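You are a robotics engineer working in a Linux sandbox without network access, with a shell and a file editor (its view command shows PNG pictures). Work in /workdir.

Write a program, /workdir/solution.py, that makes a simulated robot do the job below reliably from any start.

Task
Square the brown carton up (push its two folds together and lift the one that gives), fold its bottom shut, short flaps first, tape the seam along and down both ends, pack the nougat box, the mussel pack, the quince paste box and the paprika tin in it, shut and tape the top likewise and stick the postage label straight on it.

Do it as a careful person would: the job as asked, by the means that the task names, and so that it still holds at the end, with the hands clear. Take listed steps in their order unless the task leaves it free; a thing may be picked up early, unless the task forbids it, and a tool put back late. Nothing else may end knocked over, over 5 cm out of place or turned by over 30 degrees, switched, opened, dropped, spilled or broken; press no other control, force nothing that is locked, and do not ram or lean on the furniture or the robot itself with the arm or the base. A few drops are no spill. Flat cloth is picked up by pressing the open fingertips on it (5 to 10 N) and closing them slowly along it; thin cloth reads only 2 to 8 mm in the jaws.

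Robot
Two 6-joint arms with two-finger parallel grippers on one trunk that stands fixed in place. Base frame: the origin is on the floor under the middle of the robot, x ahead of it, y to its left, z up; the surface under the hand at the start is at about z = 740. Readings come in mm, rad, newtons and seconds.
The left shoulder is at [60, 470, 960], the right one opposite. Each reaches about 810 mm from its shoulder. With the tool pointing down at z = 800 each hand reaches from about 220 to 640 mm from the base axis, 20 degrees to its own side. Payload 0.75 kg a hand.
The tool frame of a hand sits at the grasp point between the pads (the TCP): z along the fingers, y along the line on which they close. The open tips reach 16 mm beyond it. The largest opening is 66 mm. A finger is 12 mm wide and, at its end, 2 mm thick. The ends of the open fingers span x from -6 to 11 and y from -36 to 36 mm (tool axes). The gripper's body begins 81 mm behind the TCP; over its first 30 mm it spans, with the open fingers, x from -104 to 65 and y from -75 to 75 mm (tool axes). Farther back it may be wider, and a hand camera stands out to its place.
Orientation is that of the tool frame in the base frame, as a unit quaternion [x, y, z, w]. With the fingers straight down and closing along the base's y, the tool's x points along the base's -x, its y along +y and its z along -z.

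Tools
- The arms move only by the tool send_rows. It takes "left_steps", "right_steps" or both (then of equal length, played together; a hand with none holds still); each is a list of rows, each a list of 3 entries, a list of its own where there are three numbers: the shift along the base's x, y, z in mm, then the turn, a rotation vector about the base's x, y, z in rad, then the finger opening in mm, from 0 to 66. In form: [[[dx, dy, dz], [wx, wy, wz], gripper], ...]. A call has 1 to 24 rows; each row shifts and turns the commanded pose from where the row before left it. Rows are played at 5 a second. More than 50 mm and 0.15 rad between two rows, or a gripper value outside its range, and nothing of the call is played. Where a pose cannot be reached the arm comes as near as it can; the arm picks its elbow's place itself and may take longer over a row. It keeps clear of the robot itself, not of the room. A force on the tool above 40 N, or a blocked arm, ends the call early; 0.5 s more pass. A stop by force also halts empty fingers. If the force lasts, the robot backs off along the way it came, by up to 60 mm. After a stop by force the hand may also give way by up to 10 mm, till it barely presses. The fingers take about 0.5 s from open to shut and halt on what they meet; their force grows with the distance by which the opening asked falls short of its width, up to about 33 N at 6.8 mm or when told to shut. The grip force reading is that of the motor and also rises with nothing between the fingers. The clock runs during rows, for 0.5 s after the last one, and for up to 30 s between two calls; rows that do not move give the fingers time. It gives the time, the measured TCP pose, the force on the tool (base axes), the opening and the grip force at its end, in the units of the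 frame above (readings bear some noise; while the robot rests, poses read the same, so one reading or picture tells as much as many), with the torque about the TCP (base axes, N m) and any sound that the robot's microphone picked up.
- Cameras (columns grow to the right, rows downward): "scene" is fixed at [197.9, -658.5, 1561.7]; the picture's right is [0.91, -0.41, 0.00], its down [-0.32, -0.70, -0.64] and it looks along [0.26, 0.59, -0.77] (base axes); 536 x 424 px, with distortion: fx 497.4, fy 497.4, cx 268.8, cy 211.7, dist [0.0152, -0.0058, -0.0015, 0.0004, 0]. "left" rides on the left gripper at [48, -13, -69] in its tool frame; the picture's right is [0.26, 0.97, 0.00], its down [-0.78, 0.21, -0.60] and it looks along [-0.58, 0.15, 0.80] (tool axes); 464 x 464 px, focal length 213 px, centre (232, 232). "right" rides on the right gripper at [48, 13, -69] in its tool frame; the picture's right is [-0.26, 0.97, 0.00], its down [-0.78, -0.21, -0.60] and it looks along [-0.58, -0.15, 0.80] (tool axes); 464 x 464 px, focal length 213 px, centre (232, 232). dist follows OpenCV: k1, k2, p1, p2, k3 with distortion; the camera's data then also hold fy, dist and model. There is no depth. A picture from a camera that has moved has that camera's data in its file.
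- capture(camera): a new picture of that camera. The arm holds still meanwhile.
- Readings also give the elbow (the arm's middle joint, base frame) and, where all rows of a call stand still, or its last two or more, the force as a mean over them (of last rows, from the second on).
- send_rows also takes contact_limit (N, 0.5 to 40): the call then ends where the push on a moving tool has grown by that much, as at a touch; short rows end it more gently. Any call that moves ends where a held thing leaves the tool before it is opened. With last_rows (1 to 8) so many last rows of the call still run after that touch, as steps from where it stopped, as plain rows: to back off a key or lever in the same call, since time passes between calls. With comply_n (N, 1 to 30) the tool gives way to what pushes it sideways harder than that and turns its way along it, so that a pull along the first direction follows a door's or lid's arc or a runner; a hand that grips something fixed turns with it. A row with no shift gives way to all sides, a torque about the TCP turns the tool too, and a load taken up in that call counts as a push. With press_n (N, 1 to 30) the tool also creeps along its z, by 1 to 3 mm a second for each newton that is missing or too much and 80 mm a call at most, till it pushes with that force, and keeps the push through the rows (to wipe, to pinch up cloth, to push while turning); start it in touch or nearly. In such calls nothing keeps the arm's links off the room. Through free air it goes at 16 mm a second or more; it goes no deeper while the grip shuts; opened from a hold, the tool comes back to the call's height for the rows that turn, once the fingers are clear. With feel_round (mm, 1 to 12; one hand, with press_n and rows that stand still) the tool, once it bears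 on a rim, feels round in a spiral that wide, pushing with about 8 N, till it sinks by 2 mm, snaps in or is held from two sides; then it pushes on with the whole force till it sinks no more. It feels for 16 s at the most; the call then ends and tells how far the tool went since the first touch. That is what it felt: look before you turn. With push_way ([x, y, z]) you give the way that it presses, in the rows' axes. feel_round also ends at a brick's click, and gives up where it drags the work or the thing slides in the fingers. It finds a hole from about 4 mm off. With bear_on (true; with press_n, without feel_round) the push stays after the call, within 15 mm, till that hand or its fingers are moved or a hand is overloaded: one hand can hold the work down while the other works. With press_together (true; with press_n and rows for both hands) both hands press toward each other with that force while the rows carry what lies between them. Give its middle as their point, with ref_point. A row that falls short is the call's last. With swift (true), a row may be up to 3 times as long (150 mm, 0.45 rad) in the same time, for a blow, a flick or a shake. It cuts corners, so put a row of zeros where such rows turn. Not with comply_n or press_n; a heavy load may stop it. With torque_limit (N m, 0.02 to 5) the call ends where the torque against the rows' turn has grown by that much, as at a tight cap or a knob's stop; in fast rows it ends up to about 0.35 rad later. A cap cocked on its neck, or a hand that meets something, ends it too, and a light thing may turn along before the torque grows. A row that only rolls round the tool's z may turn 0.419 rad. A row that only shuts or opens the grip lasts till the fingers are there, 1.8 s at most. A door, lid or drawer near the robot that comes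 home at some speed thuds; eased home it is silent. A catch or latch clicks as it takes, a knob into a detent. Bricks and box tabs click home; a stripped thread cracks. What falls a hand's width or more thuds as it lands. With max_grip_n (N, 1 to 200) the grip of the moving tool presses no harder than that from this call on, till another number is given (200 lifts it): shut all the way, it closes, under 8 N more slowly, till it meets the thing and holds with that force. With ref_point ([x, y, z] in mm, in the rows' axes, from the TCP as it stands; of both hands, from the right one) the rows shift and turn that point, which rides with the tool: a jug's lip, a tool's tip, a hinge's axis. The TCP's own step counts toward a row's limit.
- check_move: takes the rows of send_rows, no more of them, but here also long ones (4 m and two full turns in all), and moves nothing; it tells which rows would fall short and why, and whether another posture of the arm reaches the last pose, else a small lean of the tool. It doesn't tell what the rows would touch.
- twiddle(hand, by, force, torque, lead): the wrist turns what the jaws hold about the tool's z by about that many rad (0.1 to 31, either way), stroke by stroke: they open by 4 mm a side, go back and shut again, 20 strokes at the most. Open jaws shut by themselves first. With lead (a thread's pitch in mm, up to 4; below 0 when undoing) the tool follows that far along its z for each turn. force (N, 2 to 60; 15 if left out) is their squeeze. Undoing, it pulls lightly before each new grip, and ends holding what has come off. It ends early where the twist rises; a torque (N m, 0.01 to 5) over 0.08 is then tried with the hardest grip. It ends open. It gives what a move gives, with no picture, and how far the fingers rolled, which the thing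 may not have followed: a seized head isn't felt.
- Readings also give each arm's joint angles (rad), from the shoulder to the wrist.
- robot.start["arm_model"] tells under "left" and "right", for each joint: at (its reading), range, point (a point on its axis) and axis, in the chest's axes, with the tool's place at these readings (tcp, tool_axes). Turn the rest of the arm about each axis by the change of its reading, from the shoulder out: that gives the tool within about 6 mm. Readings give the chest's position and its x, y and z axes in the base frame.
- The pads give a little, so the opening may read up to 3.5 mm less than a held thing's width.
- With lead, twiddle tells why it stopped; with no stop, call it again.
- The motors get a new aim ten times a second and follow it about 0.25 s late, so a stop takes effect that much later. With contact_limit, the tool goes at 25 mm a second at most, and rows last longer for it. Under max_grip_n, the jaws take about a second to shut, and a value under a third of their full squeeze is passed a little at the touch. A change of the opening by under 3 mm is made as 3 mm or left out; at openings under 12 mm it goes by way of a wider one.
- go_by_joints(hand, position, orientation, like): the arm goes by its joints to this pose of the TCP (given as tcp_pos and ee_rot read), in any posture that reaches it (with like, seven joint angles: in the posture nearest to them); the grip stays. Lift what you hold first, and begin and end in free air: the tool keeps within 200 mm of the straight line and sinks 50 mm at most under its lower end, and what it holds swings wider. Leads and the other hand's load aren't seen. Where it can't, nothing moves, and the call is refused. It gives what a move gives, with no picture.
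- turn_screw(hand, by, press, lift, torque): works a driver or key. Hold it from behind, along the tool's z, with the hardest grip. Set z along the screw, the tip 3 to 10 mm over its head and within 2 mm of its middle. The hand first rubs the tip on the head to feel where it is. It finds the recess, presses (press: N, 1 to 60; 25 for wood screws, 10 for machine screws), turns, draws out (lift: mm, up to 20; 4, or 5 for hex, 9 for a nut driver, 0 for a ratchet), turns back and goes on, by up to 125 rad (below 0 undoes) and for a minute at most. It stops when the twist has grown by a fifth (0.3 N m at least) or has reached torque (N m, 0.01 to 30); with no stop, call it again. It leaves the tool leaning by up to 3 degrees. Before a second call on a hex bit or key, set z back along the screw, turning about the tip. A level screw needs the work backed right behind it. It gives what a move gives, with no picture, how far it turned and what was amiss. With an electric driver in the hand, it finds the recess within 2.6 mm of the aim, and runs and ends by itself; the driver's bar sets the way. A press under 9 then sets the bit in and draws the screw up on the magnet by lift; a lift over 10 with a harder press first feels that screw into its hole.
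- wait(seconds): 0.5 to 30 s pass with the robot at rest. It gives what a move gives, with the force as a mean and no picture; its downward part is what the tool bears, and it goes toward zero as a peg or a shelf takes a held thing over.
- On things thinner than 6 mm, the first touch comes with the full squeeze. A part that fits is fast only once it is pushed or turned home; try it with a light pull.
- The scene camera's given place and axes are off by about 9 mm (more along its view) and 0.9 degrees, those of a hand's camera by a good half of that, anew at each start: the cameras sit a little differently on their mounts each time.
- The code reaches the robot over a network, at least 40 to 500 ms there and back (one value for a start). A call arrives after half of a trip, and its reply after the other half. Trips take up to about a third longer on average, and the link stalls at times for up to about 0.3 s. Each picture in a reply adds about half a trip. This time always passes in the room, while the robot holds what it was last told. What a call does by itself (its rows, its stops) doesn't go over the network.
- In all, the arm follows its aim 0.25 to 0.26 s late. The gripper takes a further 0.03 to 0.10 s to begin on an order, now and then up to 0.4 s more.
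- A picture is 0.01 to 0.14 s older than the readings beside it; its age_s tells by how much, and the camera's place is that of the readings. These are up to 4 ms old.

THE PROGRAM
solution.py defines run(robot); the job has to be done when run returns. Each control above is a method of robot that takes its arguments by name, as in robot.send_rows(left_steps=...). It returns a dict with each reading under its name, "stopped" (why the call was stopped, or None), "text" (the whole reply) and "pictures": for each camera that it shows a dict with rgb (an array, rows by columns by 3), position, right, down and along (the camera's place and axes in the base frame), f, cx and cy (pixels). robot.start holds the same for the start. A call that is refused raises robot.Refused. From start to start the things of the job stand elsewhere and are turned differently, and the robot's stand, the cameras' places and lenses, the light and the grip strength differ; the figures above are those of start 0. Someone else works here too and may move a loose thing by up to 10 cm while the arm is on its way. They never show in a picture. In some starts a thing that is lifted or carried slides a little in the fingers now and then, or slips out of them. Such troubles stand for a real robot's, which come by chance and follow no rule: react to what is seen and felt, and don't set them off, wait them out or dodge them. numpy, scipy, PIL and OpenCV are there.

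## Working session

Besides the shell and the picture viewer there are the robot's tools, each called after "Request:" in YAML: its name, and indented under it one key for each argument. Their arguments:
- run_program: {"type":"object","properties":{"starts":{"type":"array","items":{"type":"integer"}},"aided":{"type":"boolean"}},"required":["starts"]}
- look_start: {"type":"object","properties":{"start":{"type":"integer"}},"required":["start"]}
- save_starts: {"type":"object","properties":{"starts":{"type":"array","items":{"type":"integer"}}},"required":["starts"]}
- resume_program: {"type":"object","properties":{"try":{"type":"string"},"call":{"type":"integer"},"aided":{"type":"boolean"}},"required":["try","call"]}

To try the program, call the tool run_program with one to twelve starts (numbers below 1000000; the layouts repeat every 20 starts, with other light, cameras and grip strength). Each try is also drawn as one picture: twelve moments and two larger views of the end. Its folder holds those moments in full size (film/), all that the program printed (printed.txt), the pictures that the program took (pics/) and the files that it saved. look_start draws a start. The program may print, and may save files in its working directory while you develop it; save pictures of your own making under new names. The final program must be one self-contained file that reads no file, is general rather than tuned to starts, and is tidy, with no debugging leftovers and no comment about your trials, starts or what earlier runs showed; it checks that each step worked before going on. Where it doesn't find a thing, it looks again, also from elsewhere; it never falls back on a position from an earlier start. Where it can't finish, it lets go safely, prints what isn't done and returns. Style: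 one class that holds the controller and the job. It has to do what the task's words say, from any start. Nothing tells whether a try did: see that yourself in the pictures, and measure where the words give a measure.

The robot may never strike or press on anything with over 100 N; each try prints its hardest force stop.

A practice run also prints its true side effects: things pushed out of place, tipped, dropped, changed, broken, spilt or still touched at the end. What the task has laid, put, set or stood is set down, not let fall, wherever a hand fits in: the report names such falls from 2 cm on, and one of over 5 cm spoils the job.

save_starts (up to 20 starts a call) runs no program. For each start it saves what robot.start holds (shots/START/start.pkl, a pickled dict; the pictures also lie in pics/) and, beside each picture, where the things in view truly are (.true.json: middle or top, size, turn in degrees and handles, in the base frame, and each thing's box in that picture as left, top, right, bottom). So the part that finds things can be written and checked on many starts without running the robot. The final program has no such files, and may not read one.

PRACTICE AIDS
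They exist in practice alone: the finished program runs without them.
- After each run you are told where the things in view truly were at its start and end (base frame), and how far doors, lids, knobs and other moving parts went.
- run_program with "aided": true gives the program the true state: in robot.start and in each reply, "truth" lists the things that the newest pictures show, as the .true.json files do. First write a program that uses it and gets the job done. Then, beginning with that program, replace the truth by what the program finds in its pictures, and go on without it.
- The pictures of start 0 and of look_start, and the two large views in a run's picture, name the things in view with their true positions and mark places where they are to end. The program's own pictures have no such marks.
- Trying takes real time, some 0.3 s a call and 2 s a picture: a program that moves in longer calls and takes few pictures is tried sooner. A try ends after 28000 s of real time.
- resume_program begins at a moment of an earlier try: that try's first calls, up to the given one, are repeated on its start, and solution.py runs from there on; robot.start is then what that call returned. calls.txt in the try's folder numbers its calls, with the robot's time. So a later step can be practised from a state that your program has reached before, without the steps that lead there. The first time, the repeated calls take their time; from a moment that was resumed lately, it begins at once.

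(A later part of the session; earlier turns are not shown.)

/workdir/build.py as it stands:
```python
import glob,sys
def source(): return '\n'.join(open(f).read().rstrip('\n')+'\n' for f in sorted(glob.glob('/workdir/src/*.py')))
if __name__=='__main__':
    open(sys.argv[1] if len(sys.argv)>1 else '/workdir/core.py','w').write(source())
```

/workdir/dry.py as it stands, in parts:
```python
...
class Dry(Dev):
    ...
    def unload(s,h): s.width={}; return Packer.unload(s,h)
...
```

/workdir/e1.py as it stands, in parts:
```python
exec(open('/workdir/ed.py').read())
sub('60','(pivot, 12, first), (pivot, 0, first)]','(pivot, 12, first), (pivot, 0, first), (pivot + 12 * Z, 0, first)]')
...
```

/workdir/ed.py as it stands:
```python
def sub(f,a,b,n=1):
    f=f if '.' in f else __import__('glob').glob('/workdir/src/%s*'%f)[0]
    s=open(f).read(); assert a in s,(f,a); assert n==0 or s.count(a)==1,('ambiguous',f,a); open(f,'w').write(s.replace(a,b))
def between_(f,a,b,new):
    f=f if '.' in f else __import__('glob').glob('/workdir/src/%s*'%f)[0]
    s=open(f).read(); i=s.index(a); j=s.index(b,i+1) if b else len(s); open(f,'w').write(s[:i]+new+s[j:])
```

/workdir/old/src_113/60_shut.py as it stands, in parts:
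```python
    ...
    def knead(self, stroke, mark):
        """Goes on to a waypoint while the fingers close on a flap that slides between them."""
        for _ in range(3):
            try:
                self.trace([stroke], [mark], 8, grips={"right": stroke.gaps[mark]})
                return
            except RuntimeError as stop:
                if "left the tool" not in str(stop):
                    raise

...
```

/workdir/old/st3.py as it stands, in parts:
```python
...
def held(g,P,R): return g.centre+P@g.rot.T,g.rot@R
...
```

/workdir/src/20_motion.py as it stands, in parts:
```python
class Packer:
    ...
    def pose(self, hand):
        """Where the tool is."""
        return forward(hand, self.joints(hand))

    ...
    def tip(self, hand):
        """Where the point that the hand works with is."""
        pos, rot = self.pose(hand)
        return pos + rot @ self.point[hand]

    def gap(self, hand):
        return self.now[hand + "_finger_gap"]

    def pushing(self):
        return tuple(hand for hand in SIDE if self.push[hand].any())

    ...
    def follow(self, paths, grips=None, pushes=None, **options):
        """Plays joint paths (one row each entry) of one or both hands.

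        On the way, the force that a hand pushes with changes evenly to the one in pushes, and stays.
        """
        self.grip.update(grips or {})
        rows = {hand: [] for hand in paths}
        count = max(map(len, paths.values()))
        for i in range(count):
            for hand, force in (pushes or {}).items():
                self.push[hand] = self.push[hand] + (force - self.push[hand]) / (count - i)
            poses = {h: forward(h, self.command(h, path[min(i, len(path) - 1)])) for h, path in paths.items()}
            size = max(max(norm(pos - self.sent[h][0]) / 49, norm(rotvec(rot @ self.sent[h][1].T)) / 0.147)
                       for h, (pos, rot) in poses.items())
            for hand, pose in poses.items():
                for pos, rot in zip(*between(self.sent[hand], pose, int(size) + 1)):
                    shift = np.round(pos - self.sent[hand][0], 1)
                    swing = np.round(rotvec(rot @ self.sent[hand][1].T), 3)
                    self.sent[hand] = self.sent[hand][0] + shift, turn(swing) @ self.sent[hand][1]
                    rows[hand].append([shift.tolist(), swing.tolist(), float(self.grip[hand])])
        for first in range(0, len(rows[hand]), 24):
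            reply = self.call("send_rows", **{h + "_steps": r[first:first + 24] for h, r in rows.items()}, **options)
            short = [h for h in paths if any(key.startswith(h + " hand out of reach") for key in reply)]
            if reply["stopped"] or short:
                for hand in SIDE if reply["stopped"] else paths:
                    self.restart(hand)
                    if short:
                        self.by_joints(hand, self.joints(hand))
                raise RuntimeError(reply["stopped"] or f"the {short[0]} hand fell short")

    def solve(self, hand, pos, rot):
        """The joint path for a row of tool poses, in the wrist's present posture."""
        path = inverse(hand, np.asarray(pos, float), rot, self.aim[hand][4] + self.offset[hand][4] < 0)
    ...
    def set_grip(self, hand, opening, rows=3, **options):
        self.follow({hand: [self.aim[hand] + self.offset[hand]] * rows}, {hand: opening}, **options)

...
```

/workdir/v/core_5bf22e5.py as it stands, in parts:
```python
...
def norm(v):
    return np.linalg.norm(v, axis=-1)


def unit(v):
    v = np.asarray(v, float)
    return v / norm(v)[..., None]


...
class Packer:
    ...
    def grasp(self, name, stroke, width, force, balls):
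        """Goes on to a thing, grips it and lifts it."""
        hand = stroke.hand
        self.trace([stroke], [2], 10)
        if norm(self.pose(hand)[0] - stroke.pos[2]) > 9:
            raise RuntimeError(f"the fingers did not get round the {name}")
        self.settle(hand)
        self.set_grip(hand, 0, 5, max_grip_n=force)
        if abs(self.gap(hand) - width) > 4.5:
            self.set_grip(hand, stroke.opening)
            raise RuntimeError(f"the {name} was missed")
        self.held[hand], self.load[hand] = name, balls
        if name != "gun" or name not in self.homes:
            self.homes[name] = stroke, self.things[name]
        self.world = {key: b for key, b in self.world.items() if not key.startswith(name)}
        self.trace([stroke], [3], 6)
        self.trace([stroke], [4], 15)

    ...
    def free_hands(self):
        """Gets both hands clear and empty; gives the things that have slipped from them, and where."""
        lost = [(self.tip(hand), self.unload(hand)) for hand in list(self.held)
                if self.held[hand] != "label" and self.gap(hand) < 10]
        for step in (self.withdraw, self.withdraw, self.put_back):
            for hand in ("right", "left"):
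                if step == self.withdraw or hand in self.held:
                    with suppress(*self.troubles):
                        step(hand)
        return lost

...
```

```bash
cd /workdir; cat src/60_shut.py; cat dev.py stub_dev.py lg.sh
```

```text
    # ------------------------------------------------------------------ shutting and taping an end

    def plan_crease(self, carton, index):
        """One finger sweeps a short flap in; then both pinch it against its wall, so that it stays down."""
        end = upper_end(carton)
        upright, start = flap(carton, end, index, 0), min(carton.flaps[end, index], 50)
        axis = np.cross(upright.way, -upright.out)
        side, skew, late_skew, roll = grid([-15, 0, 15], [-20, 0, 20], [-30, -15, 0, 15, 30], [0, 180])
        path, gaps = [], []

        def add(point, tilt, gap, skew, flank=0):
            rot, normal = spin(axis, tilt) @ astride(upright, skew, roll), spin(axis, tilt) @ upright.out
            across = gap / 2 + 0.37 * flank + 2 * (flank > 0)
            path.append((point + np.outer(side, upright.along) + across * normal - (TIP[2] - flank) * rot[..., 2], rot))
            gaps.append(gap)

        for more, least, above, outside in ((0, -90, 45, 6), (0, -90, 10, 6), (10, 12, -8, 0), (20, 30, -8, 0),
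                                            (22, 48, -6, 0), (24, 60, -4, 0)):
            f = flap(carton, end, index, max(start + more, least))
            add(f.hinge + BOARD * f.out + FLAP * f.way + above * Z + outside * upright.out, 42, OPEN, skew, 22)
        for angle, tilt, part, spare in ((75, 28, 0, 30), (90, 10, 0.3, 30), (105, -8, 0.7, 30), (122, -20, 1, 12),
                                         (137, -25, 1, 3), (152 if end == BOTTOM else 148, -25, 1, 0)):
            f = flap(carton, end, index, angle)
            point = f.hinge + BOARD * f.out + (50 if angle < 100 else 46) * f.way
            gap = ((upright.hinge - point) @ upright.out + BOARD + spare) / np.cos(np.radians(tilt))
            add(point - 3 * Z * (angle < 110), tilt, min(OPEN, gap), skew + part * (late_skew - skew))
        for above, tilt in ((-5, -15), (25, -8), (85, -8)):
            add(upright.hinge - 40 * upright.out + above * Z, tilt, OPEN, late_skew)
        pos, rot = stacked(path)
        stroke = self.choose("right", pos, rot, (np.abs(skew) + np.abs(late_skew)) / 20 + np.abs(side) / 30, 14, -5,
                             opening=55, ignore=(f"carton flap {end}{index}",), touch=("carton wall",))
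        return changed(stroke, gaps=gaps, opening=OPEN)

    def crease(self, index):
        stroke, end = self.plan_crease(self.carton, index), upper_end(self.carton)
        self.set_about(stroke)
        self.trace([stroke], [1])
        self.settle("right")
        self.trace([stroke], range(2, 9), 8)
        self.believe(changed(folded(self.carton, end, {index: 88}), angle=88.0))
        for j in (9, 10, 11):
            self.knead(stroke, j, stroke.gaps[j])
        self.call("wait", seconds=4)
        self.trace([stroke], [12], 10, grips={"right": OPEN})
        self.trace([stroke], [13, 14])
        self.see_carton(loose=[end], shear=10 * (self.carton.flaps[BOTTOM, 4 - index] < 60))

    def plan_fold(self, carton):
        """Both hands lay the long flaps down together; the left one then goes on to hold them at the seam."""
        end, (top, ahead, left), strokes = upper_end(carton), lid(carton), []
        for hand, tilts, turns, best in (("left", [45, 52, 60, 68], [0, 15, 30], 60), ("right", [35, 45, 55], [-30, -15, 0], 45)):
            index, inward = long_sides(carton)[hand], heading(SIDE[hand] * left)
            rot, tilt, azimuth, _ = tool_options(tilts, inward + vec(*turns))
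            start = min(carton.flaps[end, index], 60)
            pos = [on_flap(flap(carton, end, index, angle), 1, rot) - 4 * Z * (angle == 90)
                   for angle in np.r_[start - 20, start - 20, np.linspace(start, 90, 10)]]
            pos[0] = pos[0] - 50 * rot[..., 2] + 20 * Z
            if hand == "left":
                pos.append(pos[-1] + 13 * Z)
                pos += [touching(top - 50 * ahead + aside * left + above * Z, Z, rot)
                        for aside, above in ((-18, 11), (-18, 0), (-18, 17), (52, 17), (52, 0), (80, 60))]
            else:
                pos.append(pos[-1] + 90 * Z - 40 * left)
            strokes.append(self.choose(hand, np.stack(pos, 1), rot[:, None], np.abs(tilt - best) / 10 + np.abs(azimuth - inward) / 40,
                                       12, 0, opening=0, ignore=(f"carton flap {end}",), touch=("carton wall",)))
        return strokes

    def fold_and_hold(self):
        """Shuts the long flaps and leaves the left hand bearing on them; gives that hand's stroke."""
        end, (left, right) = upper_end(self.carton), self.plan_fold(self.carton)
        self.set_about(right, left)
        self.trace([left, right], [1], 20)
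        self.trace([left, right], range(2, 12), 10, pushes=dict.fromkeys(SIDE, -3 * Z))
        self.press({"right": -16 * Z})
        self.trace([left], [12, 13, 14], 10)
        self.press({"left": -ANCHOR * Z, "right": np.zeros(3)})
        self.believe(changed(folded(self.carton, end, dict.fromkeys(range(4), 90)), angle=90.0))
        self.trace([right], [12])
        carton = self.see_carton(loose={end} - self.taped, hands=["right"])
        if carton.flaps[end, [FRONT, BACK]].min() < 72:
            raise RuntimeError("the long flaps did not shut")
        self.believe(folded(carton, end, dict.fromkeys(range(4), 90)))
        return left

    def plan_gun(self):
        place = self.things["gun"].place
        aside, veer, nod = grid(np.arange(-8, 9, 2), [-15, 0, 15], [-15, 0, 15])
        path = [(placed(GUN_GRIP, place) + vec(*off),
                 spin(Z, place[3] + aside + part * veer) @ spin(Y, part * nod) @ gun_hold())
                for off, part in (((-10, 0, 100), 1), ((-3, 0, 40), 0), ((0, 0, 0), 0), ((0, 0, 20), 0), ((0, 0, 120), 1))]
        return self.choose("right", *stacked(path), np.abs(aside) / 1.5 + (np.abs(veer) + np.abs(nod)) / 15, least=-35,
                           opening=60, touch=("gun", "board of gun"))

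    def take_gun(self):
        self.grasp("gun", self.approach("gun", self.plan_gun), GUN_WIDTH, 200, gun_load())
        self.point["right"] = (ROLLER - GUN_GRIP) @ gun_hold()

    def plan_tape(self, carton):
        marks = [(HALF_LONG + 40, 40, 0), (HALF_LONG + 30, -55, 0), (HALF_LONG + 12, 0, 0), (30, 12, 15), (-10, 12, 28),
                 (-40, 12, 42), (-70, 12, 52), (-HALF_LONG, 12, 61), (-HALF_LONG - 18, -38, 61), (-HALF_LONG - 12, -38, 48),
                 (-HALF_LONG - 35, -34, 40)]
        pos, rot = (np.array([column]) for column in zip(*(gun_pose(carton, *mark) for mark in marks)))
        load, self.load["right"] = self.load["right"], gun_load()
        try:
            return self.choose("right", pos, rot, least=-5, opening=GUN_WIDTH, ignore=("carton", "gun"))
        finally:
            self.load["right"] = load

    def roll_to(self, *marks, step=8.0, push=None):
        """Moves the gun's roller through marks along the seam, above the lid and of lean."""
        self.glide({"right": [gun_pose(self.carton, *mark) for mark in marks]}, step,
                   pushes=None if push is None else {"right": -push * Z})

    def start_tape(self):
        """Rolls the tape up the far wall and onto the lid. The arm and the grip give way, so the roller is led well within the wall."""
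        edge, (top, ahead, _), firm = HALF_LONG, lid(self.carton), 20 + self.firmer
        self.begin(self.plan_tape(self.carton), busy=("left",))
        self.roll_to((edge + 30, -49, 0), step=20)
        self.settle("right")
        self.heard = ""
        self.roll_to((edge + 14, -49, 0), (edge - firm, -41, 0), step=4)
        self.roll_to((edge - firm, 8, 0), (edge - firm, 16, 2))
        for above in (24, 30, 36, 42):
            self.roll_to((edge - 22, above, 4), step=4)
            if (self.tip("right") - top) @ ahead < edge - 15 and self.gap("right") < GUN_WIDTH + 0.7:
                break
        self.roll_to((edge - 27, above, 6))
        self.roll_to((edge - 28, 9, 8), step=4, push=6)
        if "rip" not in self.heard:
            self.roll_to((edge - 20, 60, 8), push=0)
            self.firmer = min(self.firmer + 4, 8)
            raise RuntimeError("the tape did not take")

    def run_tape(self, holding):
        """Rolls the tape on along the seam to the near edge.

        As the gun leans, it gives in the grip, and the hand sinks by as much as the roller lags.
        """
        self.roll_to((30, 9, 15), step=12)
        level = self.tip("right")[2]
        self.taped.add(upper_end(self.carton))
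        self.press({"left": np.zeros(3)}, 2)
        self.trace([holding], [15, 16, 17], 12)
        self.press({"left": -ANCHOR * Z}, 3)
        self.roll_to((-10, 9, 28), (-40, 9, 42), (18 - HALF_LONG, 9, 58), step=12, push=5)
        lag = 0.8 * np.clip(level - self.tip("right")[2], 0, 20)
        self.roll_to((6 - HALF_LONG - lag, 9, 61), step=5, push=3)
        self.end_tape(level)
        self.press({"left": np.zeros(3)}, 2)
        self.trace([holding], [18])

    def end_tape(self, level):
        """Rolls the tape down the near wall and cuts it; level is the roller's height on the lid.

        The gun droops by as much as it pries the jaws apart. The roller would catch on the near flap's
        crease, so it only dabs the tape on there and sets in again below.
        """
        edge, (top, ahead, _) = HALF_LONG, lid(self.carton)
        self.roll_to((-edge - 18, 22, 61), step=5, push=0)
        droop = 2 + 10 * np.clip(self.gap("right") - GUN_WIDTH, 0, 1.2)
        rim = np.clip(4 + level + droop - self.tip("right")[2], -4, 26)
        self.roll_to((-edge - 18, rim, 61), step=5)
        self.heard = ""
        for firm in (8, 13, 18, 23):
            self.roll_to((firm - edge, rim, 61), step=4)
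            if "rip" in self.heard or (self.tip("right") - top) @ ahead < firm - edge - 15:
                break
        self.roll_to((-edge - 15, rim, 61), (-edge - 15, rim - 10, 61), (firm + 2 - edge, rim - 10, 61), step=4)
        self.roll_to((firm + 2 - edge, rim - 38, 61), (firm + 4 - edge, rim - 38, 48), (-edge - 35, -30, 40))
        self.shift("right", vec(-10, 0, 110))

    def tape_cover(self):
        """The shares of the seam's halves and of the end walls' rims that show tape, as seen from both ends."""
        top, ahead, left = lid(self.carton)
        views = [self.peek("right", top + way * HALF_LONG * ahead, heading(way * ahead - 0.7 * left), 40, 200) for way in (1, -1)]
        return tape_shares(self.carton, upper_end(self.carton), views)

    def seal(self):
        holding = self.fold_and_hold()
        for tries_left in (2, 1, 0):
            try:
                self.take_gun()
                self.start_tape()
                break
            except RuntimeError:
                if not tries_left or not self.push["left"].any():
                    raise
                self.withdraw("right")
                if "right" in self.held:
                    self.put_back("right")
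        self.run_tape(holding)
        self.put_back("right")
        self.see_carton()
        if min(self.tape_cover(), default=1) < 0.7:
            self.firmer = min(self.firmer + 4, 8)
            raise RuntimeError("the tape does not reach down both ends")
        self.sealed.add(upper_end(self.carton))

    def shut(self, end):
        """Folds an end shut, short flaps first, and tapes it."""
        def begun():
            return self.carton.flaps[end, [FRONT, BACK]].max() > 25

        def whole_plan(carton):
            down = folded(changed(carton, angle=90.0), end, {LEFT: 88, RIGHT: 88})
            self.imagine(down)
            strokes = [self.plan_tape(down), *self.plan_fold(down)]
            if not begun():
                strokes += [self.plan_crease(folded(down, end, {index: 0}), index) for index in (RIGHT, LEFT)]
            shut = folded(down, end, dict.fromkeys(range(4), 90))
            next_plan = self.plan_turn if end == BOTTOM else lambda there: [self.plan_label(there)]
            return strokes + [Record(strain=min(self.strain(next_plan, shut), 12) / 2)]

        self.bring(whole_plan, self.carry, (375, -165, -20))
        for _ in range(10):
            flaps = self.carton.flaps[end]
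            if self.strain(whole_plan, self.carton) == np.inf:
                self.bring(whole_plan, self.drag if flaps[[FRONT, BACK]].min() > 75 else self.carry, (375, -165, -20))
            elif not begun() and flaps[[RIGHT, LEFT]].min() < 78:
                self.attempt(self.crease, RIGHT if flaps[RIGHT] < 78 else LEFT)
            else:
                self.attempt(self.seal)
            if end in self.sealed:
                return
        raise RuntimeError("the end is not shut and taped")

    # ------------------------------------------------------------------ turning the carton over

    def plan_turn(self, carton):
        """The hands squeeze the long walls near the open end; the right one rolls the carton over about the left one's tip.

        Right fingers that dip steeply slide on the wall, and a left arm that is stretched far cannot lift.
        """
        across = carton.rot[:, 2] * np.sign(carton.rot[1, 2])
        ahead, first = np.cross(across, Z), 0 if carton.rot[2, 1] < -0.7 else 90
        ways = [-1, 1] if first == 0 else [np.sign(np.cross(carton.rot[:, 1], Z) @ across)]
        pivot, rooms = carton.pos + 23 * carton.rot[:, 1], np.full(len(ways), np.inf)
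        marks = [(pivot + 60 * Z, 30, first), (pivot, 12, first), (pivot, 0, first), (pivot + 12 * Z, 0, first)]
        for angle in range(first, 181, 15):
            swept = np.array([(carton_points(carton) - pivot) @ spin(across, way * (angle - first)).T for way in ways])
            height = max(16 - swept[..., 2].min(), np.interp(angle, (0, 90, 180), (120, 148, 120)))
            marks.append((vec(*pivot[:2], self.table + height), 0, angle))
            rooms = np.minimum(rooms, self.room_for(marks[-1][0] + swept))
        low = marks[-1][0] - 52 * Z
        marks += [(low, 0, 180), (low + 20 * Z, 14, 180), (low + 65 * Z, 40, 180)]
        rot, tilt, azimuth, roll = tool_options([45, 52, 60, 68], heading(-across) + vec(-15, 0, 15, 30),
                                                [0, 30, 60, 120, 150, 180, 210, 240, 300, 330])
        pos = np.stack([touching(centre + (HALF_WIDE + off) * across, across, rot) for centre, off, _ in marks], 1)
        cost = leaning_on("left", rot, across, 0) + np.abs(tilt - 55) / 12 + np.abs(azimuth - heading(-across)) / 30
        cost += np.maximum(norm((pos[:, 2] - HAND / 2 * rot[..., 2] - shoulder("left"))[:, :2]) - 600, 0) / 3
        left = self.choose("left", pos, rot[:, None], cost, opening=0, ignore=("carton",))
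        early, late, aside, k, roll = grid([8, 15, 25, 35], [8, 15, 25, 35], [-20, 0, 20], range(len(ways)), [0, 180])
        way, path, cost = np.array(ways)[k], [], np.where(rooms > 10, np.maximum(28 - rooms, 0) / 4, np.inf)[k]
        for centre, off, angle in marks:
            tips = spin(across, way * angle) @ ahead
            dip = np.tan(np.radians((early if angle < 90 else late) * abs(np.cos(np.radians(angle)))))
< truncated lines 257-269 >
... 2]), len(strokes[0].pos) - 1
        upright, *midway = strokes[1].rolled
        self.set_about(*strokes)
        self.trace(strokes, [1])
        self.settle(*SIDE)
        self.trace(strokes, [2], 5)
        self.press({hand: 18 * SIDE[hand] * across for hand in SIDE})
        for stroke in strokes:
            stroke.pos += across * ((self.pose(stroke.hand)[0] - self.goal(stroke.hand)[0]) @ across)
        self.believe(upright)
        for j in range(3, last - 2):
            strokes[1].pos[j, 2] += np.clip(self.held_up()[0], -20, 0)  # a right hand that is higher bears the left one down
            self.trace(strokes, [j], 12)
            if sum(SIDE[h] * (self.pose(h)[0] - self.goal(h)[0]) @ across for h in SIDE) > 22:
                self.press({hand: np.zeros(3) for hand in SIDE})
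                self.glide({h: [(self.goal(h)[0] - 30 * SIDE[h] * across, self.goal(h)[1])] for h in SIDE})
                raise RuntimeError("the carton slid from the hands")
        self.lower(strokes[0].pos[last - 2, 2])
        self.press({hand: np.zeros(3) for hand in SIDE})
        self.trace(strokes, [last - 1, last])
        self.see_anyhow(start, *midway)

    def lower(self, lowest):
        """Lowers both hands until the table takes what they hold; fingers driven on down a wall would jam."""
        self.sink(SIDE, 8, pushes={hand: 0.7 * self.push[hand] for hand in SIDE})
        free = self.held_up()
        while self.goal("left")[0][2] > lowest and (self.held_up() - free).min() < 3 and (self.held_up() - free).max() < 7:
            free = np.minimum(free, self.held_up())
            self.sink(SIDE, 4)

    def turn_over(self):
        for _ in range(5):
            if self.carton.rot[2, 1] > 0.9:
                return
            self.bring(self.plan_turn, self.drag, (385, -170, -3), slack=5)
            self.attempt(self.roll_over)
        raise RuntimeError("the carton does not stand on its bottom")
import sys, glob, pickle, time, traceback, os, copy
sys.path.insert(0,'/workdir')
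import build
_src=build.source(); _core='/workdir/v/core_%x.py'%(__import__('zlib').crc32(_src.encode()))
if not os.path.exists(_core): open(_core,'w').write(_src)
exec(compile(_src,_core,'exec'))
np.set_printoptions(suppress=True,precision=2,linewidth=200)
_log=None
def say(*a):
    global _log
    if _log is None: _log=open('log.txt','w')
    print(*a,file=_log,flush=True)
I=lambda v:' '.join('%.0f'%x for x in np.ravel(v))
def carton_truth(truth,old=None):
    T={t['name'].replace('brown carton ',''):t for t in truth}
    ths=[T[n]['now'] if n[0] in 'lr' else 180-T[n]['now'] for n in T if n.endswith(' wall')]
    if not ths and old is None: return None
    th=ths[0] if ths else old.angle; e=vec(np.cos(np.radians(th)),0,np.sin(np.radians(th))); m=vec(e[2],0,-e[0])
    C={'front':-72.5*e-1.85*Z,'back':72.5*e+1.85*Z,'left':-105*X-1.85*m,'right':105*X+1.85*m}
    P,Q=[],[]
    for n,t in T.items():
        w=n.split()
        if n=='brown carton': P.append(C['front']);Q.append(t['centre'])
        elif n.endswith(' wall'): P.append(C[w[0]]);Q.append(t['centre'])
        elif n.endswith(' flap'): P.append(C[w[0]]+Y*(48.5 if w[0] in('front','back') else 45)*(1 if w[1]=='top' else -1));Q.append(t['pivot'])
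    P,Q=np.array(P),np.array(Q,float)
    if len(P)<3: return None
    R=Rotation.align_vectors(Q-Q.mean(0),P-P.mean(0))[0].as_matrix(); c=Q.mean(0)-R@P.mean(0)
    F=np.zeros((2,4)) if old is None else old.flaps.copy(); seen=np.zeros((2,4),bool)
    for n,t in T.items():
        if n.endswith(' flap'): ij=int(n.split()[1]=='top'),'frbl'.index(n[0]); F[ij]=t['now']; seen[ij]=True
    return Record(pos=c,rot=R,angle=th,flaps=F,seen=seen,res=np.abs(P@R.T+c-Q).max())
TN={'label':'postage label','gun':'red tape gun'}
def kstr(k): return 'c %s yaw %.1f up %s th %.0f fl %s | %s'%(I(k.pos),heading(k.rot[:,0]),I(k.rot[2]*100),k.angle,I(k.flaps[0]),I(k.flaps[1]))
def slim(v): return changed(v,tone=None,edges=None,clear=np.packbits(v.clear>0.5))
def fat(v,white):
    v=changed(v,clear=np.unpackbits(v.clear)[:v.rgb.shape[0]*v.rgb.shape[1]].reshape(v.rgb.shape[:2]).astype('f')); v.tone=(tones(v.rgb)-white[v.camera][0])*white[v.camera][1]; v.edges=edge_fields(v); return v
class Dev(Packer):
    verbose=False; depth=0
    def __init__(s,robot):
        s.n=0; s.truth={}; s.fresh=[]; s.T=np.eye(3),np.zeros(3); s.done=[]; s.k=None; s.npic=0
        Packer.__init__(s,robot); st=robot.start
        if st['t']>0:
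            for f in sorted(glob.glob('/workdir/runs/*/ck_%.2f.pkl'%st['t']))[::-1]:
                d=pickle.load(open(f,'rb'))
                if all(np.allclose(d['now'][h+'_tcp_pos'],st[h+'_tcp_pos'],atol=.5) for h in SIDE):
                    d.pop('now'); s.__dict__.update(d); s.sealed=set(s.sealed); s.taped|=s.sealed; s.fix(); say('loaded',f); break
            else: print('NO CHECKPOINT'); raise SystemExit
    def fix(s):
        s.passed=set(s.passed)
        if isinstance(s.inside,list):
            k=s.carton; s.inside={n:box((s.world['carton with '+n].centre-k.pos)@k.rot,2*s.world['carton with '+n].half,k.rot.T@s.world['carton with '+n].rot) for n in s.inside}
    def ck(s,name=''):
        s.call('wait',seconds=.5)
        d={k:v for k,v in s.__dict__.items() if k not in('robot','troubles','verbose','depth','until')}
        pickle.dump(d,open('ck_%.2f.pkl'%s.now['t'],'wb')); say('CK',name,'call',s.n,'t %.0f'%s.now['t'])
    def call(s,name,**kw):
        try: r=Packer.call(s,name,**kw)
        except s.robot.Refused as e: say('  REFUSED',name,e); raise
        s.n+=1
        if name=='capture':
            s.fresh=[t for t in s.fresh if t['t']>s.now['t']-25]+[dict(t,t=s.now['t']) for t in r.get('truth',[])]
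            for t in r.get('truth',[]): s.truth[t['name']]=t
        if r.get('stopped'): say('  [%d] STOPPED'%s.n,r['stopped'][:140])
        for k in r:
            if 'out of reach' in k or ('heard' in k and str(r[k]).replace('rip','').strip(', ')): say('  [%d] !'%s.n,k[:30],r[k])
        return r
    def rep(s,*hs,tag=''):
        out=[]
        for h in hs:
            p,R=s.pose(h); pc,Rc=s.goal(h)
            out.append(f"{h[0]} {I(p)} e {I(p-pc)} F {I(s.now[h+'_force'])}"+(f" gap {s.gap(h)}" if s.grip[h]<66 else ''))
        say(f"    [{s.n}]",tag,' | '.join(out),str(s.now.get('heard','')))
    def follow(s,paths,*a,**k):
        Packer.follow(s,paths,*a,**k)
        if s.verbose and sys._getframe(1).f_code.co_name not in('pass_through','settle'): s.rep(*paths,tag=where())
    def mine(s,p): return s.T[0]@vec(*p)+s.T[1]
    def true_carton(s):
        last=max([t['t'] for t in s.fresh]+[0]); k=carton_truth([t for t in s.fresh if t['t']>=last-12],s.k)
        if k is None: return None
        s.k=k; return changed(k,pos=s.mine(k.pos),rot=s.T[0]@k.rot)
    def state(s,tag=''):
        s.call('capture',camera='scene'); k=s.true_carton(); say('    ',tag,'true',k and kstr(k)); return k
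    def centre(s,n):
        t=s.things[n]; return t.place[:3]+(t.shape.boxes[0].centre if n in GOODS else 0)
    def align(s):
        ns=[n for n in s.things if TN.get(n,n) in s.truth]; k=carton_truth(list(s.truth.values()))
        if not ns: return
        P=np.array([s.truth[TN.get(n,n)]['centre'] for n in ns]+[k.pos]); Q=np.array([s.centre(n) for n in ns]+[s.carton.pos])
        R=Rotation.align_vectors((Q-Q.mean(0))*[1,1,0],(P-P.mean(0))*[1,1,0])[0].as_matrix(); t=Q.mean(0)-R@P.mean(0); t[2]=s.table-TABLE; s.T=R,t
        say('frame: yaw %.1f shift at centre'%heading(R[:,0]),I(s.mine((400,-150,740))-(400,-150,740)),'res',[I(r) for r in P@R.T+t-Q],'edge %.0f'%s.table_edge,[n for n in('leaflet','basin') if n not in s.world])
    def map_table(s,views):
        Packer.map_table(s,views); s.align(); say('offsets',[np.degrees(s.offset[h]) for h in SIDE],kstr(s.carton))
    def match_carton(s,guesses,views,**f):
        t0=time.process_time(); k=Packer.match_carton(s,guesses,views,**f); t=s.true_carton()
        pickle.dump(dict(guesses=guesses,views=[slim(v) for v in views],f=f,white=s.white,true=t,fit=k,table=s.table,world=s.world),open('fit_%04d.pkl'%s.n,'wb'))
        say('   [%d] fit %.2f'%(s.n,k.score),kstr(k),'(%s, %.0f s)'%(''.join(v.camera[0] for v in views),time.process_time()-t0))
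        if t: say('         true   ',kstr(t),' err',I(k.pos-t.pos),'%.1f'%wrap(heading(k.rot[:,0])-heading(t.rot[:,0]),360))
        return k
    def place_flat(s,fit):
        Packer.place_flat(s,fit); t=s.true_carton(); say('   flat e %.2f c %.2f'%(fit.edge,fit.colour),kstr(s.carton),'| true',t and kstr(t))
    def spot(s,n,views,*a):
        old=s.things[n]; r=Packer.spot(s,n,views,*a); t=s.truth.get(TN.get(n,n)); f=refine(s.things[n].shape,s.things[n].place,views,first=3)
        pickle.dump(dict(name=n,thing=old,views=[slim(v) for v in views],white=s.white,true=t and dict(t,mine=s.mine(t['centre'])),table=s.table,world=s.world),open('spot_%04d.pkl'%s.n,'wb'))
        say('   [%d] spot'%s.n,n,'moved',r and '%.1f'%r,'e %.2f c %.2f'%(f.edge,f.colour),I(s.things[n].place),*(['err',I(s.centre(n)-s.mine(t['centre'])),'%.1f'%wrap(s.things[n].place[3]-t['yaw']-heading(s.T[0][:,0]),90),'tilt',t['tilt']] if t else [])); return r
    def move_good(s,n,plan,place): say('   move',n,I(s.things[n].place),'->',I(place)); return Packer.move_good(s,n,plan,place)
    def tape_cover(s):
        r=Packer.tape_cover(s); say('   tape cover',np.array(r)); return r
    def best_place(s,plan,usual,spread):
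        t0=time.process_time(); pl,l=Packer.best_place(s,plan,usual,spread); k=put_at(s.carton,*pl)
        say('  place',I(k.pos[:2]),'%.0f'%wrap(heading(k.rot[:,0]),180),'strain %.1f'%l,'now',I(s.carton.pos[:2]),'%.0f'%wrap(heading(s.carton.rot[:,0]),180),'strain %.1f'%s.strain(plan,s.carton),'(%.0f s)'%(time.process_time()-t0)); return pl,l
    def attempt(s,step,*a):
        name=step.__name__+' '+' '.join(str(x) if not isinstance(x,Record) else I(x.pos[:2]) for x in a)
        s.ck(name)
        if getattr(s,'until',None) and s.until(s,name): raise SystemExit
        def logged(*a):
            try: step(*a)
            except s.troubles as e: s.fails=getattr(s,'fails',0)+1; say('  FAILED',name,':',e,'@',' < '.join('%s:%d'%(f.name,f.lineno) for f in traceback.extract_tb(e.__traceback__)[::-1][:5] if 'core' in f.filename)); raise
        logged.__name__=step.__name__
        return Packer.attempt(s,logged,*a)
    def steps(s):
        def wrapped(n,f):
            def g():
                say('==',n,'t %.0f'%s.now['t'])
                try: f()
                except s.troubles as e: say('GAVE UP',e,'@',' < '.join('%s:%d'%(f.name,f.lineno) for f in traceback.extract_tb(e.__traceback__)[::-1][:6] if 'core' in f.filename)); raise
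                s.done.append(n)
            return g
        return {n:wrapped(n,f) for n,f in Packer.steps(s).items() if n not in s.done}
def where():
    f=sys._getframe(1)
    while f and f.f_code.co_name in('follow','glide','trace','shift','press','set_grip','roll_to','where'): f=f.f_back
    return '%s:%d'%(f.f_code.co_name,f.f_lineno)
def why(d,h,q,opening=None,touch=(),ignore=()):
    c,r,soft=d.balls(h,q,opening); out=[]
    for n,b in d.world.items():
        if n.startswith(tuple(ignore)): continue
        f=soft if n.startswith(tuple(touch)) else 0; D=box_distance(b,c[...,f:,:])-r[f:]; j,m=np.unravel_index(D.argmin(),D.shape)
        p,R=forward(h,q[j]); out.append((D.min(),n,j,I((c[j,m+f]-p)@R)))
    return '; '.join('%s %.0f @%d (%s)'%(n,x,j,l) for x,n,j,l in sorted(out)[:2])
def go(robot,until=None,verbose=True,**kw):
    d=Dev(robot); d.until=until; d.verbose=verbose; d.__dict__.update(kw)
    try: d.work()
    except SystemExit: pass
    except Exception: say(traceback.format_exc()); print(traceback.format_exc()[-300:])
    say('end t %.0f calls %d'%(d.now['t'],d.n)); return d
def choose_dev(s,hand,pos,rot,cost=0.0,want=20.0,least=3.0,leap=(),opening=OPEN,touch=(),ignore=(),beside=None):
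    st=[];f=sys._getframe(1)
    while f and len(st)<8: st.append(f.f_code.co_name); f=f.f_back
    talk=getattr(s,'talk',True) and not set(st)&{'strain','way_to_stand','reach_toward','best_spot','peek','easiest'} and st[3:4]!=['pack_good'] or getattr(s,'talk',0)==2
    try: b=Packer.choose(s,hand,pos,rot,cost,want,least,leap,opening,touch,ignore,beside)
    except RuntimeError:
        if talk:
            try: b=Packer.choose(s,hand,pos,rot,cost,want,-200,leap,opening,touch,ignore); say('   no option',hand,sys._getframe(1).f_code.co_name,why(s,hand,b.q,opening,touch,ignore))
            except RuntimeError:
                P,R=np.broadcast_arrays(np.asarray(pos,float)[...,None],rot); q=np.concatenate([inverse(hand,P[...,0],R,f) for f in(0,1)]); r=q-s.offset[hand]
                say('   no option',hand,sys._getframe(1).f_code.co_name,'of',len(q),'reach',(q[...,2]>ELBOW_BEND+.43).sum(0),'limits',((np.minimum(r-LOW,HIGH-r).min(-1)>.05)&(np.abs(r[...,4])>.2)&(q[...,2]>ELBOW_BEND+.43)).sum(0))
        raise
    if talk and s.clearance(hand,b.q,opening,touch,ignore+('arm',)).min()<min(want,10)-5: say('   tight',hand,sys._getframe(1).f_code.co_name,why(s,hand,b.q,opening,touch,ignore))
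    return b
Dev.choose=choose_dev
def roll_dev(d,*marks,**k):
    if not getattr(d,'probing',True) or not hasattr(d.robot,'capture'): return Packer.roll_to(d,*marks,**k)
    v=d.verbose; d.verbose=False; n=len(d.heard)
    try: Packer.roll_to(d,*marks,**k)
    finally: d.verbose=v
    top,ahead,left=lid(d.carton); F=np.column_stack([ahead,left,Z]); h=''.join(w[0] for w in d.heard[n:].replace('rip','rip ').replace('snap','snap ').replace(',','').split()).upper()
    line='%-12s enc %s gap %.1f'%(I(marks[-1]),I((d.tip('right')-top)@F),d.gap('right'))
    if marks[-1][2]>55 or marks[-1][1]<-35 or marks[-1][0]==30:
        t={x['name']:x for x in d.call('capture',camera='scene').get('truth',[])}.get('red tape gun')
        if t and d.k:
            top2,a2,l2=lid(changed(d.k,pos=d.mine(d.k.pos),rot=d.T[0]@d.k.rot)); F2=np.column_stack([a2,l2,Z]); c=(d.mine(t['centre'])-top2)@F2; w=unit(c-(d.mine(t['handles'][0])-top2)@F2)
            side=unit(np.cross(w,-Y)); side=side*np.sign(np.cross(w,side)@-Y); x=np.cos(.185)*w-np.sin(.185)*side; y=np.sin(.185)*w+np.cos(.185)*side
            line+=' | true %s lean %.0f tilt %s G %.0f'%(I(c+141.5*x-50.5*y),np.degrees(np.arctan2(x[0],-x[2])),t['tilt'],d.now['right_grasp_force'])
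    say('    [%d] roll'%d.n,line,h)
Dev.roll_to=roll_dev
exec(open('/workdir/dev.py').read())
def run(robot): go(robot,probing=False,until=lambda s,n:getattr(s,'fails',0)>=5 or s.now['t']>2400)
#!/bin/bash
# compact log: lg.sh RUN [v]  (v: with motion lines)
R=$(ls -d /workdir/runs/$1* | head -1)
if [ "$2" = v ]; then cat $R/log.txt; else grep -v '^    \[' $R/log.txt; fi | sed -e 's/up [-0-9]* [-0-9]* [-0-9]* //' -e 's/^ *true  *c [-0-9]* [-0-9]* [-0-9]* yaw [-0-9.]* /   T /' | awk '/^   T /{printf " ##%s\n",$0;p=0;next}{if(p)printf "\n";printf "%s",$0;p=1}END{print ""}' | cut -c1-${W:-230}
```

```bash
cd /workdir; cp -r src old/src_122; cat > /tmp/e.py <<'EOF'
exec(open('/workdir/ed.py').read())
sub('20','''                raise RuntimeError(reply["stopped"] or f"the {short[0]} hand fell short")
''','''                raise RuntimeError(reply["stopped"] or f"the {short[0]} hand fell short")
            for hand in self.emptied():
                raise RuntimeError(f"the {self.held[hand]} has left the tool")
''')
sub('20','''    def pushing(self):''','''    def emptied(self):
        """The hands whose fingers have shut on nothing where they held a thing; a label is too thin to tell."""
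        return [hand for hand, name in self.held.items() if name != "label" and self.gap(hand) < 10]

    def pushing(self):''')
sub('20','''            except RuntimeError:
                if not tries_left or (hand in self.held and self.gap(hand) < 10):
                    raise''','''            except RuntimeError as stop:
                if not tries_left or "left the tool" in str(stop):
                    raise''')
sub('35','''        if norm(self.pose(hand)[0] - stroke.pos[2]) > 9:''','''        if (stroke.pos[2] - self.pose(hand)[0]) @ unit(stroke.pos[2] - stroke.pos[1]) > 9:''')
sub('35','''        lost = [(self.tip(hand), self.unload(hand)) for hand in list(self.held)
                if self.held[hand] != "label" and self.gap(hand) < 10]
''','''        for hand in self.held:
            with suppress(*self.troubles):
                self.set_grip(hand, 0, 8)
        lost = [(self.tip(hand), self.unload(hand)) for hand in self.emptied()]
''')
EOF
python3 /tmp/e.py; sed -n '/def seal/,/def shut/p' src/60_shut.py; grep -n "def set_grip" -A3 src/20_motion.py; cat dry.py | head -60
```

```text
    def seal(self):
        holding = self.fold_and_hold()
        for tries_left in (2, 1, 0):
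            try:
                self.take_gun()
                self.start_tape()
                break
            except RuntimeError:
                if not tries_left or not self.push["left"].any():
                    raise
                self.withdraw("right")
                if "right" in self.held:
                    self.put_back("right")
        self.run_tape(holding)
        self.put_back("right")
        self.see_carton()
        if min(self.tape_cover(), default=1) < 0.7:
            self.firmer = min(self.firmer + 4, 8)
            raise RuntimeError("the tape does not reach down both ends")
        self.sealed.add(upper_end(self.carton))

    def shut(self, end):
153:    def set_grip(self, hand, opening, rows=3, **options):
154-        self.follow({hand: [self.aim[hand] + self.offset[hand]] * rows}, {hand: opening}, **options)
155-
156-    def settle(self, *hands, tolerance=2.0):
exec(open('/workdir/dev.py').read())
class Fake:
    class Refused(Exception): pass
    def __init__(s,n): s.start=pickle.load(open('/workdir/shots/%d/start.pkl'%n,'rb'))
class Dry(Dev):
    rows=0
    def call(s,name,**kw):
        s.n+=1; r=dict(s.now); r['stopped']=None
        k=max([len(v) for n,v in kw.items() if n.endswith('_steps')]+[0]); r['t']+=k/5+.8+kw.get('seconds',0)+3*(name=='go_by_joints')
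        for h in SIDE:
            p,R=forward(h,s.aim[h]); r[h+'_tcp_pos']=p.tolist(); r[h+'_ee_rot']=Rotation.from_matrix(R).as_quat().tolist(); r[h+'_joint angles']=np.insert(s.aim[h],2,0).tolist()
            r[h+'_finger_gap']=max(s.grip[h],s.width.get(h,0))
        s.now=r; s.heard+='rip snap'; return r
    width={}
    def grasp(s,name,stroke,width,*a):
        s.width={stroke.hand:width}; Packer.grasp(s,name,stroke,width,*a)
    def unload(s,h): s.width={}; return Packer.unload(s,h)
    def snapshot(s,c): s.call('capture'); return None
    def ck(s,name=''): say('CK',name,'t %.0f'%s.now['t'],'cpu %.0f'%(time.process_time()-s.t0))
    def match_carton(s,guesses,views,**f): return changed(guesses[0],score=1)
    def spot(s,n,views,*a): s.note(n,s.things[n].shape,s.things[n].place); return 0
    def check_carton(s,views): pass
    def pinch_flap(s): s.set_grip("right",0)
    def buckle(s,*a): Packer.buckle(s,*a); return True
    def see_flat(s): s.look(vec(*s.carton.pos[:2],s.table),0,distance=340); return True
    def see_anyhow(s,*a): s.look(s.carton.pos,0,distance=360)
    def tape_cover(s):
        top, ahead, left = lid(s.carton)
        for way in (1,-1): s.peek("right", top + way * HALF_LONG * ahead, heading(way * ahead - 0.7 * left), 40, 200)
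        return [1]
    def survey(s):
        s.__dict__.update(pickle.load(open('/workdir/v/map%d.pkl'%s.layout,'rb'))); s.homes={}; s.passed=set(); s.parked=set()
        for h in SIDE: s.restart(h); s.rest(h)
    def free_hands(s):
        pickle.dump({k:v for k,v in s.__dict__.items() if k not in('robot','troubles')},open('/workdir/v/dry%d.pkl'%s.layout,'wb')); return Packer.free_hands(s)
    def attempt(s,step,*a):
        s.ck(step.__name__+' '+' '.join(str(x) if not isinstance(x,Record) else I(x.pos[:2]) for x in a)); step(*a)
def load(n):
    global _log; _log=sys.stdout
    d=Dry(Fake(n)); d.__dict__.update(pickle.load(open('/workdir/v/dry%d.pkl'%n,'rb'))); d.t0=time.process_time(); return d
if __name__=='__main__' and len(sys.argv)>1:
    _log=sys.stdout
    for n in map(int,sys.argv[1:]):
        say('######## layout',n); d=Dry(Fake(n)); d.layout=n; d.t0=time.process_time()
        try: d.work()
        except Exception: say(traceback.format_exc())
        say('end t %.0f calls %d cpu %.0f'%(d.now['t'],d.n,time.process_time()-d.t0))
```

```bash
cd /workdir; grep -H "left the tool" runs/*/log.txt | grep FAILED | sed 's/@.*< //' | cut -c1-170 | tail -40; python3 build.py solution.py; python3 -c "import ast;ast.parse(open('/workdir/solution.py').read())"; export OMP_NUM_THREADS=1 OPENBLAS_NUM_THREADS=1; timeout 500 python3 dry.py 11 | tail -30
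```

```text
runs/091_start0/log.txt:  FAILED crease 1 : stopped in row 1 (right hand): the held thing left the tool; the commanded pose is now the measured one crease:1857
runs/091_start0/log.txt:  FAILED crease 3 : stopped in row 1 (right hand): the held thing left the tool; the commanded pose is now the measured one crease:1857
runs/091_start14/log.txt:  FAILED crease 1 : stopped in row 2 (right hand): the held thing left the tool; the commanded pose is now the measured one crease:1857
runs/091_start4/log.txt:  FAILED seal  : stopped in row 5 (right hand): the held thing left the tool; the commanded pose is now the measured one grasp:1434
runs/091_start9/log.txt:  FAILED crease 3 : stopped in row 2 (right hand): the held thing left the tool; the commanded pose is now the measured one crease:1857
runs/092_start2/log.txt:  FAILED pack_next  : stopped in row 5 (right hand): the held thing left the tool; the commanded pose is now the measured one move_good:2210
runs/093_start2/log.txt:  FAILED pack_next  : stopped in row 5 (right hand): the held thing left the tool; the commanded pose is now the measured one move_good:2246
runs/096_start100/log.txt:  FAILED pack_next  : stopped in row 4 (left hand): the held thing left the tool; the commanded pose is now the measured one grasp:1470
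runs/096_start101/log.txt:  FAILED pack_next  : stopped in row 4 (right hand): the held thing left the tool; the commanded pose is now the measured one grasp:1470
runs/101_start111/log.txt:  FAILED stand_up  : stopped in row 4 (right hand): the held thing left the tool; the commanded pose is now the measured one stand_up:1834
runs/101_start125/log.txt:  FAILED stand_up  : stopped in row 10 (right hand): the held thing left the tool; the commanded pose is now the measured one stand_up:1834
runs/101_start125/log.txt:  FAILED stand_up  : stopped in row 11 (right hand): the held thing left the tool; the commanded pose is now the measured one stand_up:1834
runs/104_start145/log.txt:  FAILED stand_up  : stopped in row 11 (right hand): the held thing left the tool; the commanded pose is now the measured one stand_up:1852
runs/104_start150/log.txt:  FAILED stand_up  : stopped in row 11 (right hand): the held thing left the tool; the commanded pose is now the measured one stand_up:1852
runs/114_start176/log.txt:  FAILED pack_next  : stopped in row 3 (right hand): the held thing left the tool; the commanded pose is now the measured one grasp:1548
CK pack_next  t 619 cpu 71
   move mussel pack 367 -80 739 90 -> 466 -297 746 89
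CK pack_next  t 657 cpu 72
   move paprika tin 588 185 747 97 -> 547 115 747 90
CK pack_next  t 678 cpu 73
   move nougat box 654 75 747 92 -> 352 -80 739 120
CK pack_next  t 716 cpu 78
   move nougat box 352 -80 739 120 -> 338 -294 746 89
CK pack_next  t 756 cpu 79
   move quince paste box 468 185 747 177 -> 352 -80 739 135
CK pack_next  t 780 cpu 81
   move quince paste box 352 -80 739 135 -> 402 -267 746 89
   tight right plan_move carton with mussel pack 3 @8 (6 33 6); carton flap 12 4 @8 (51 13 -84)
   tight right plan_move carton with mussel pack 3 @8 (6 33 6); carton flap 12 4 @8 (51 13 -84)
CK pack_next  t 825 cpu 82
   move paprika tin 547 115 747 90 -> 352 -80 739 90
CK pack_next  t 849 cpu 83
   move paprika tin 352 -80 739 90 -> 400 -335 746 89
== shutting and taping its top t 884
  place 420 -151 -26 strain 9.6 now 401 -295 -1 strain inf (6 s)
CK carry 420 -151 t 884 cpu 89
CK crease 1 t 909 cpu 89
CK crease 3 t 952 cpu 90
CK seal  t 982 cpu 90
== sticking the label on t 1125
  place 401 -126 1 strain 4.9 now 420 -151 -26 strain inf (2 s)
CK drag 401 -126 t 1125 cpu 92
CK lay_label  t 1155 cpu 93
CK dab  t 1195 cpu 93
end t 1280 calls 665 cpu 93
```

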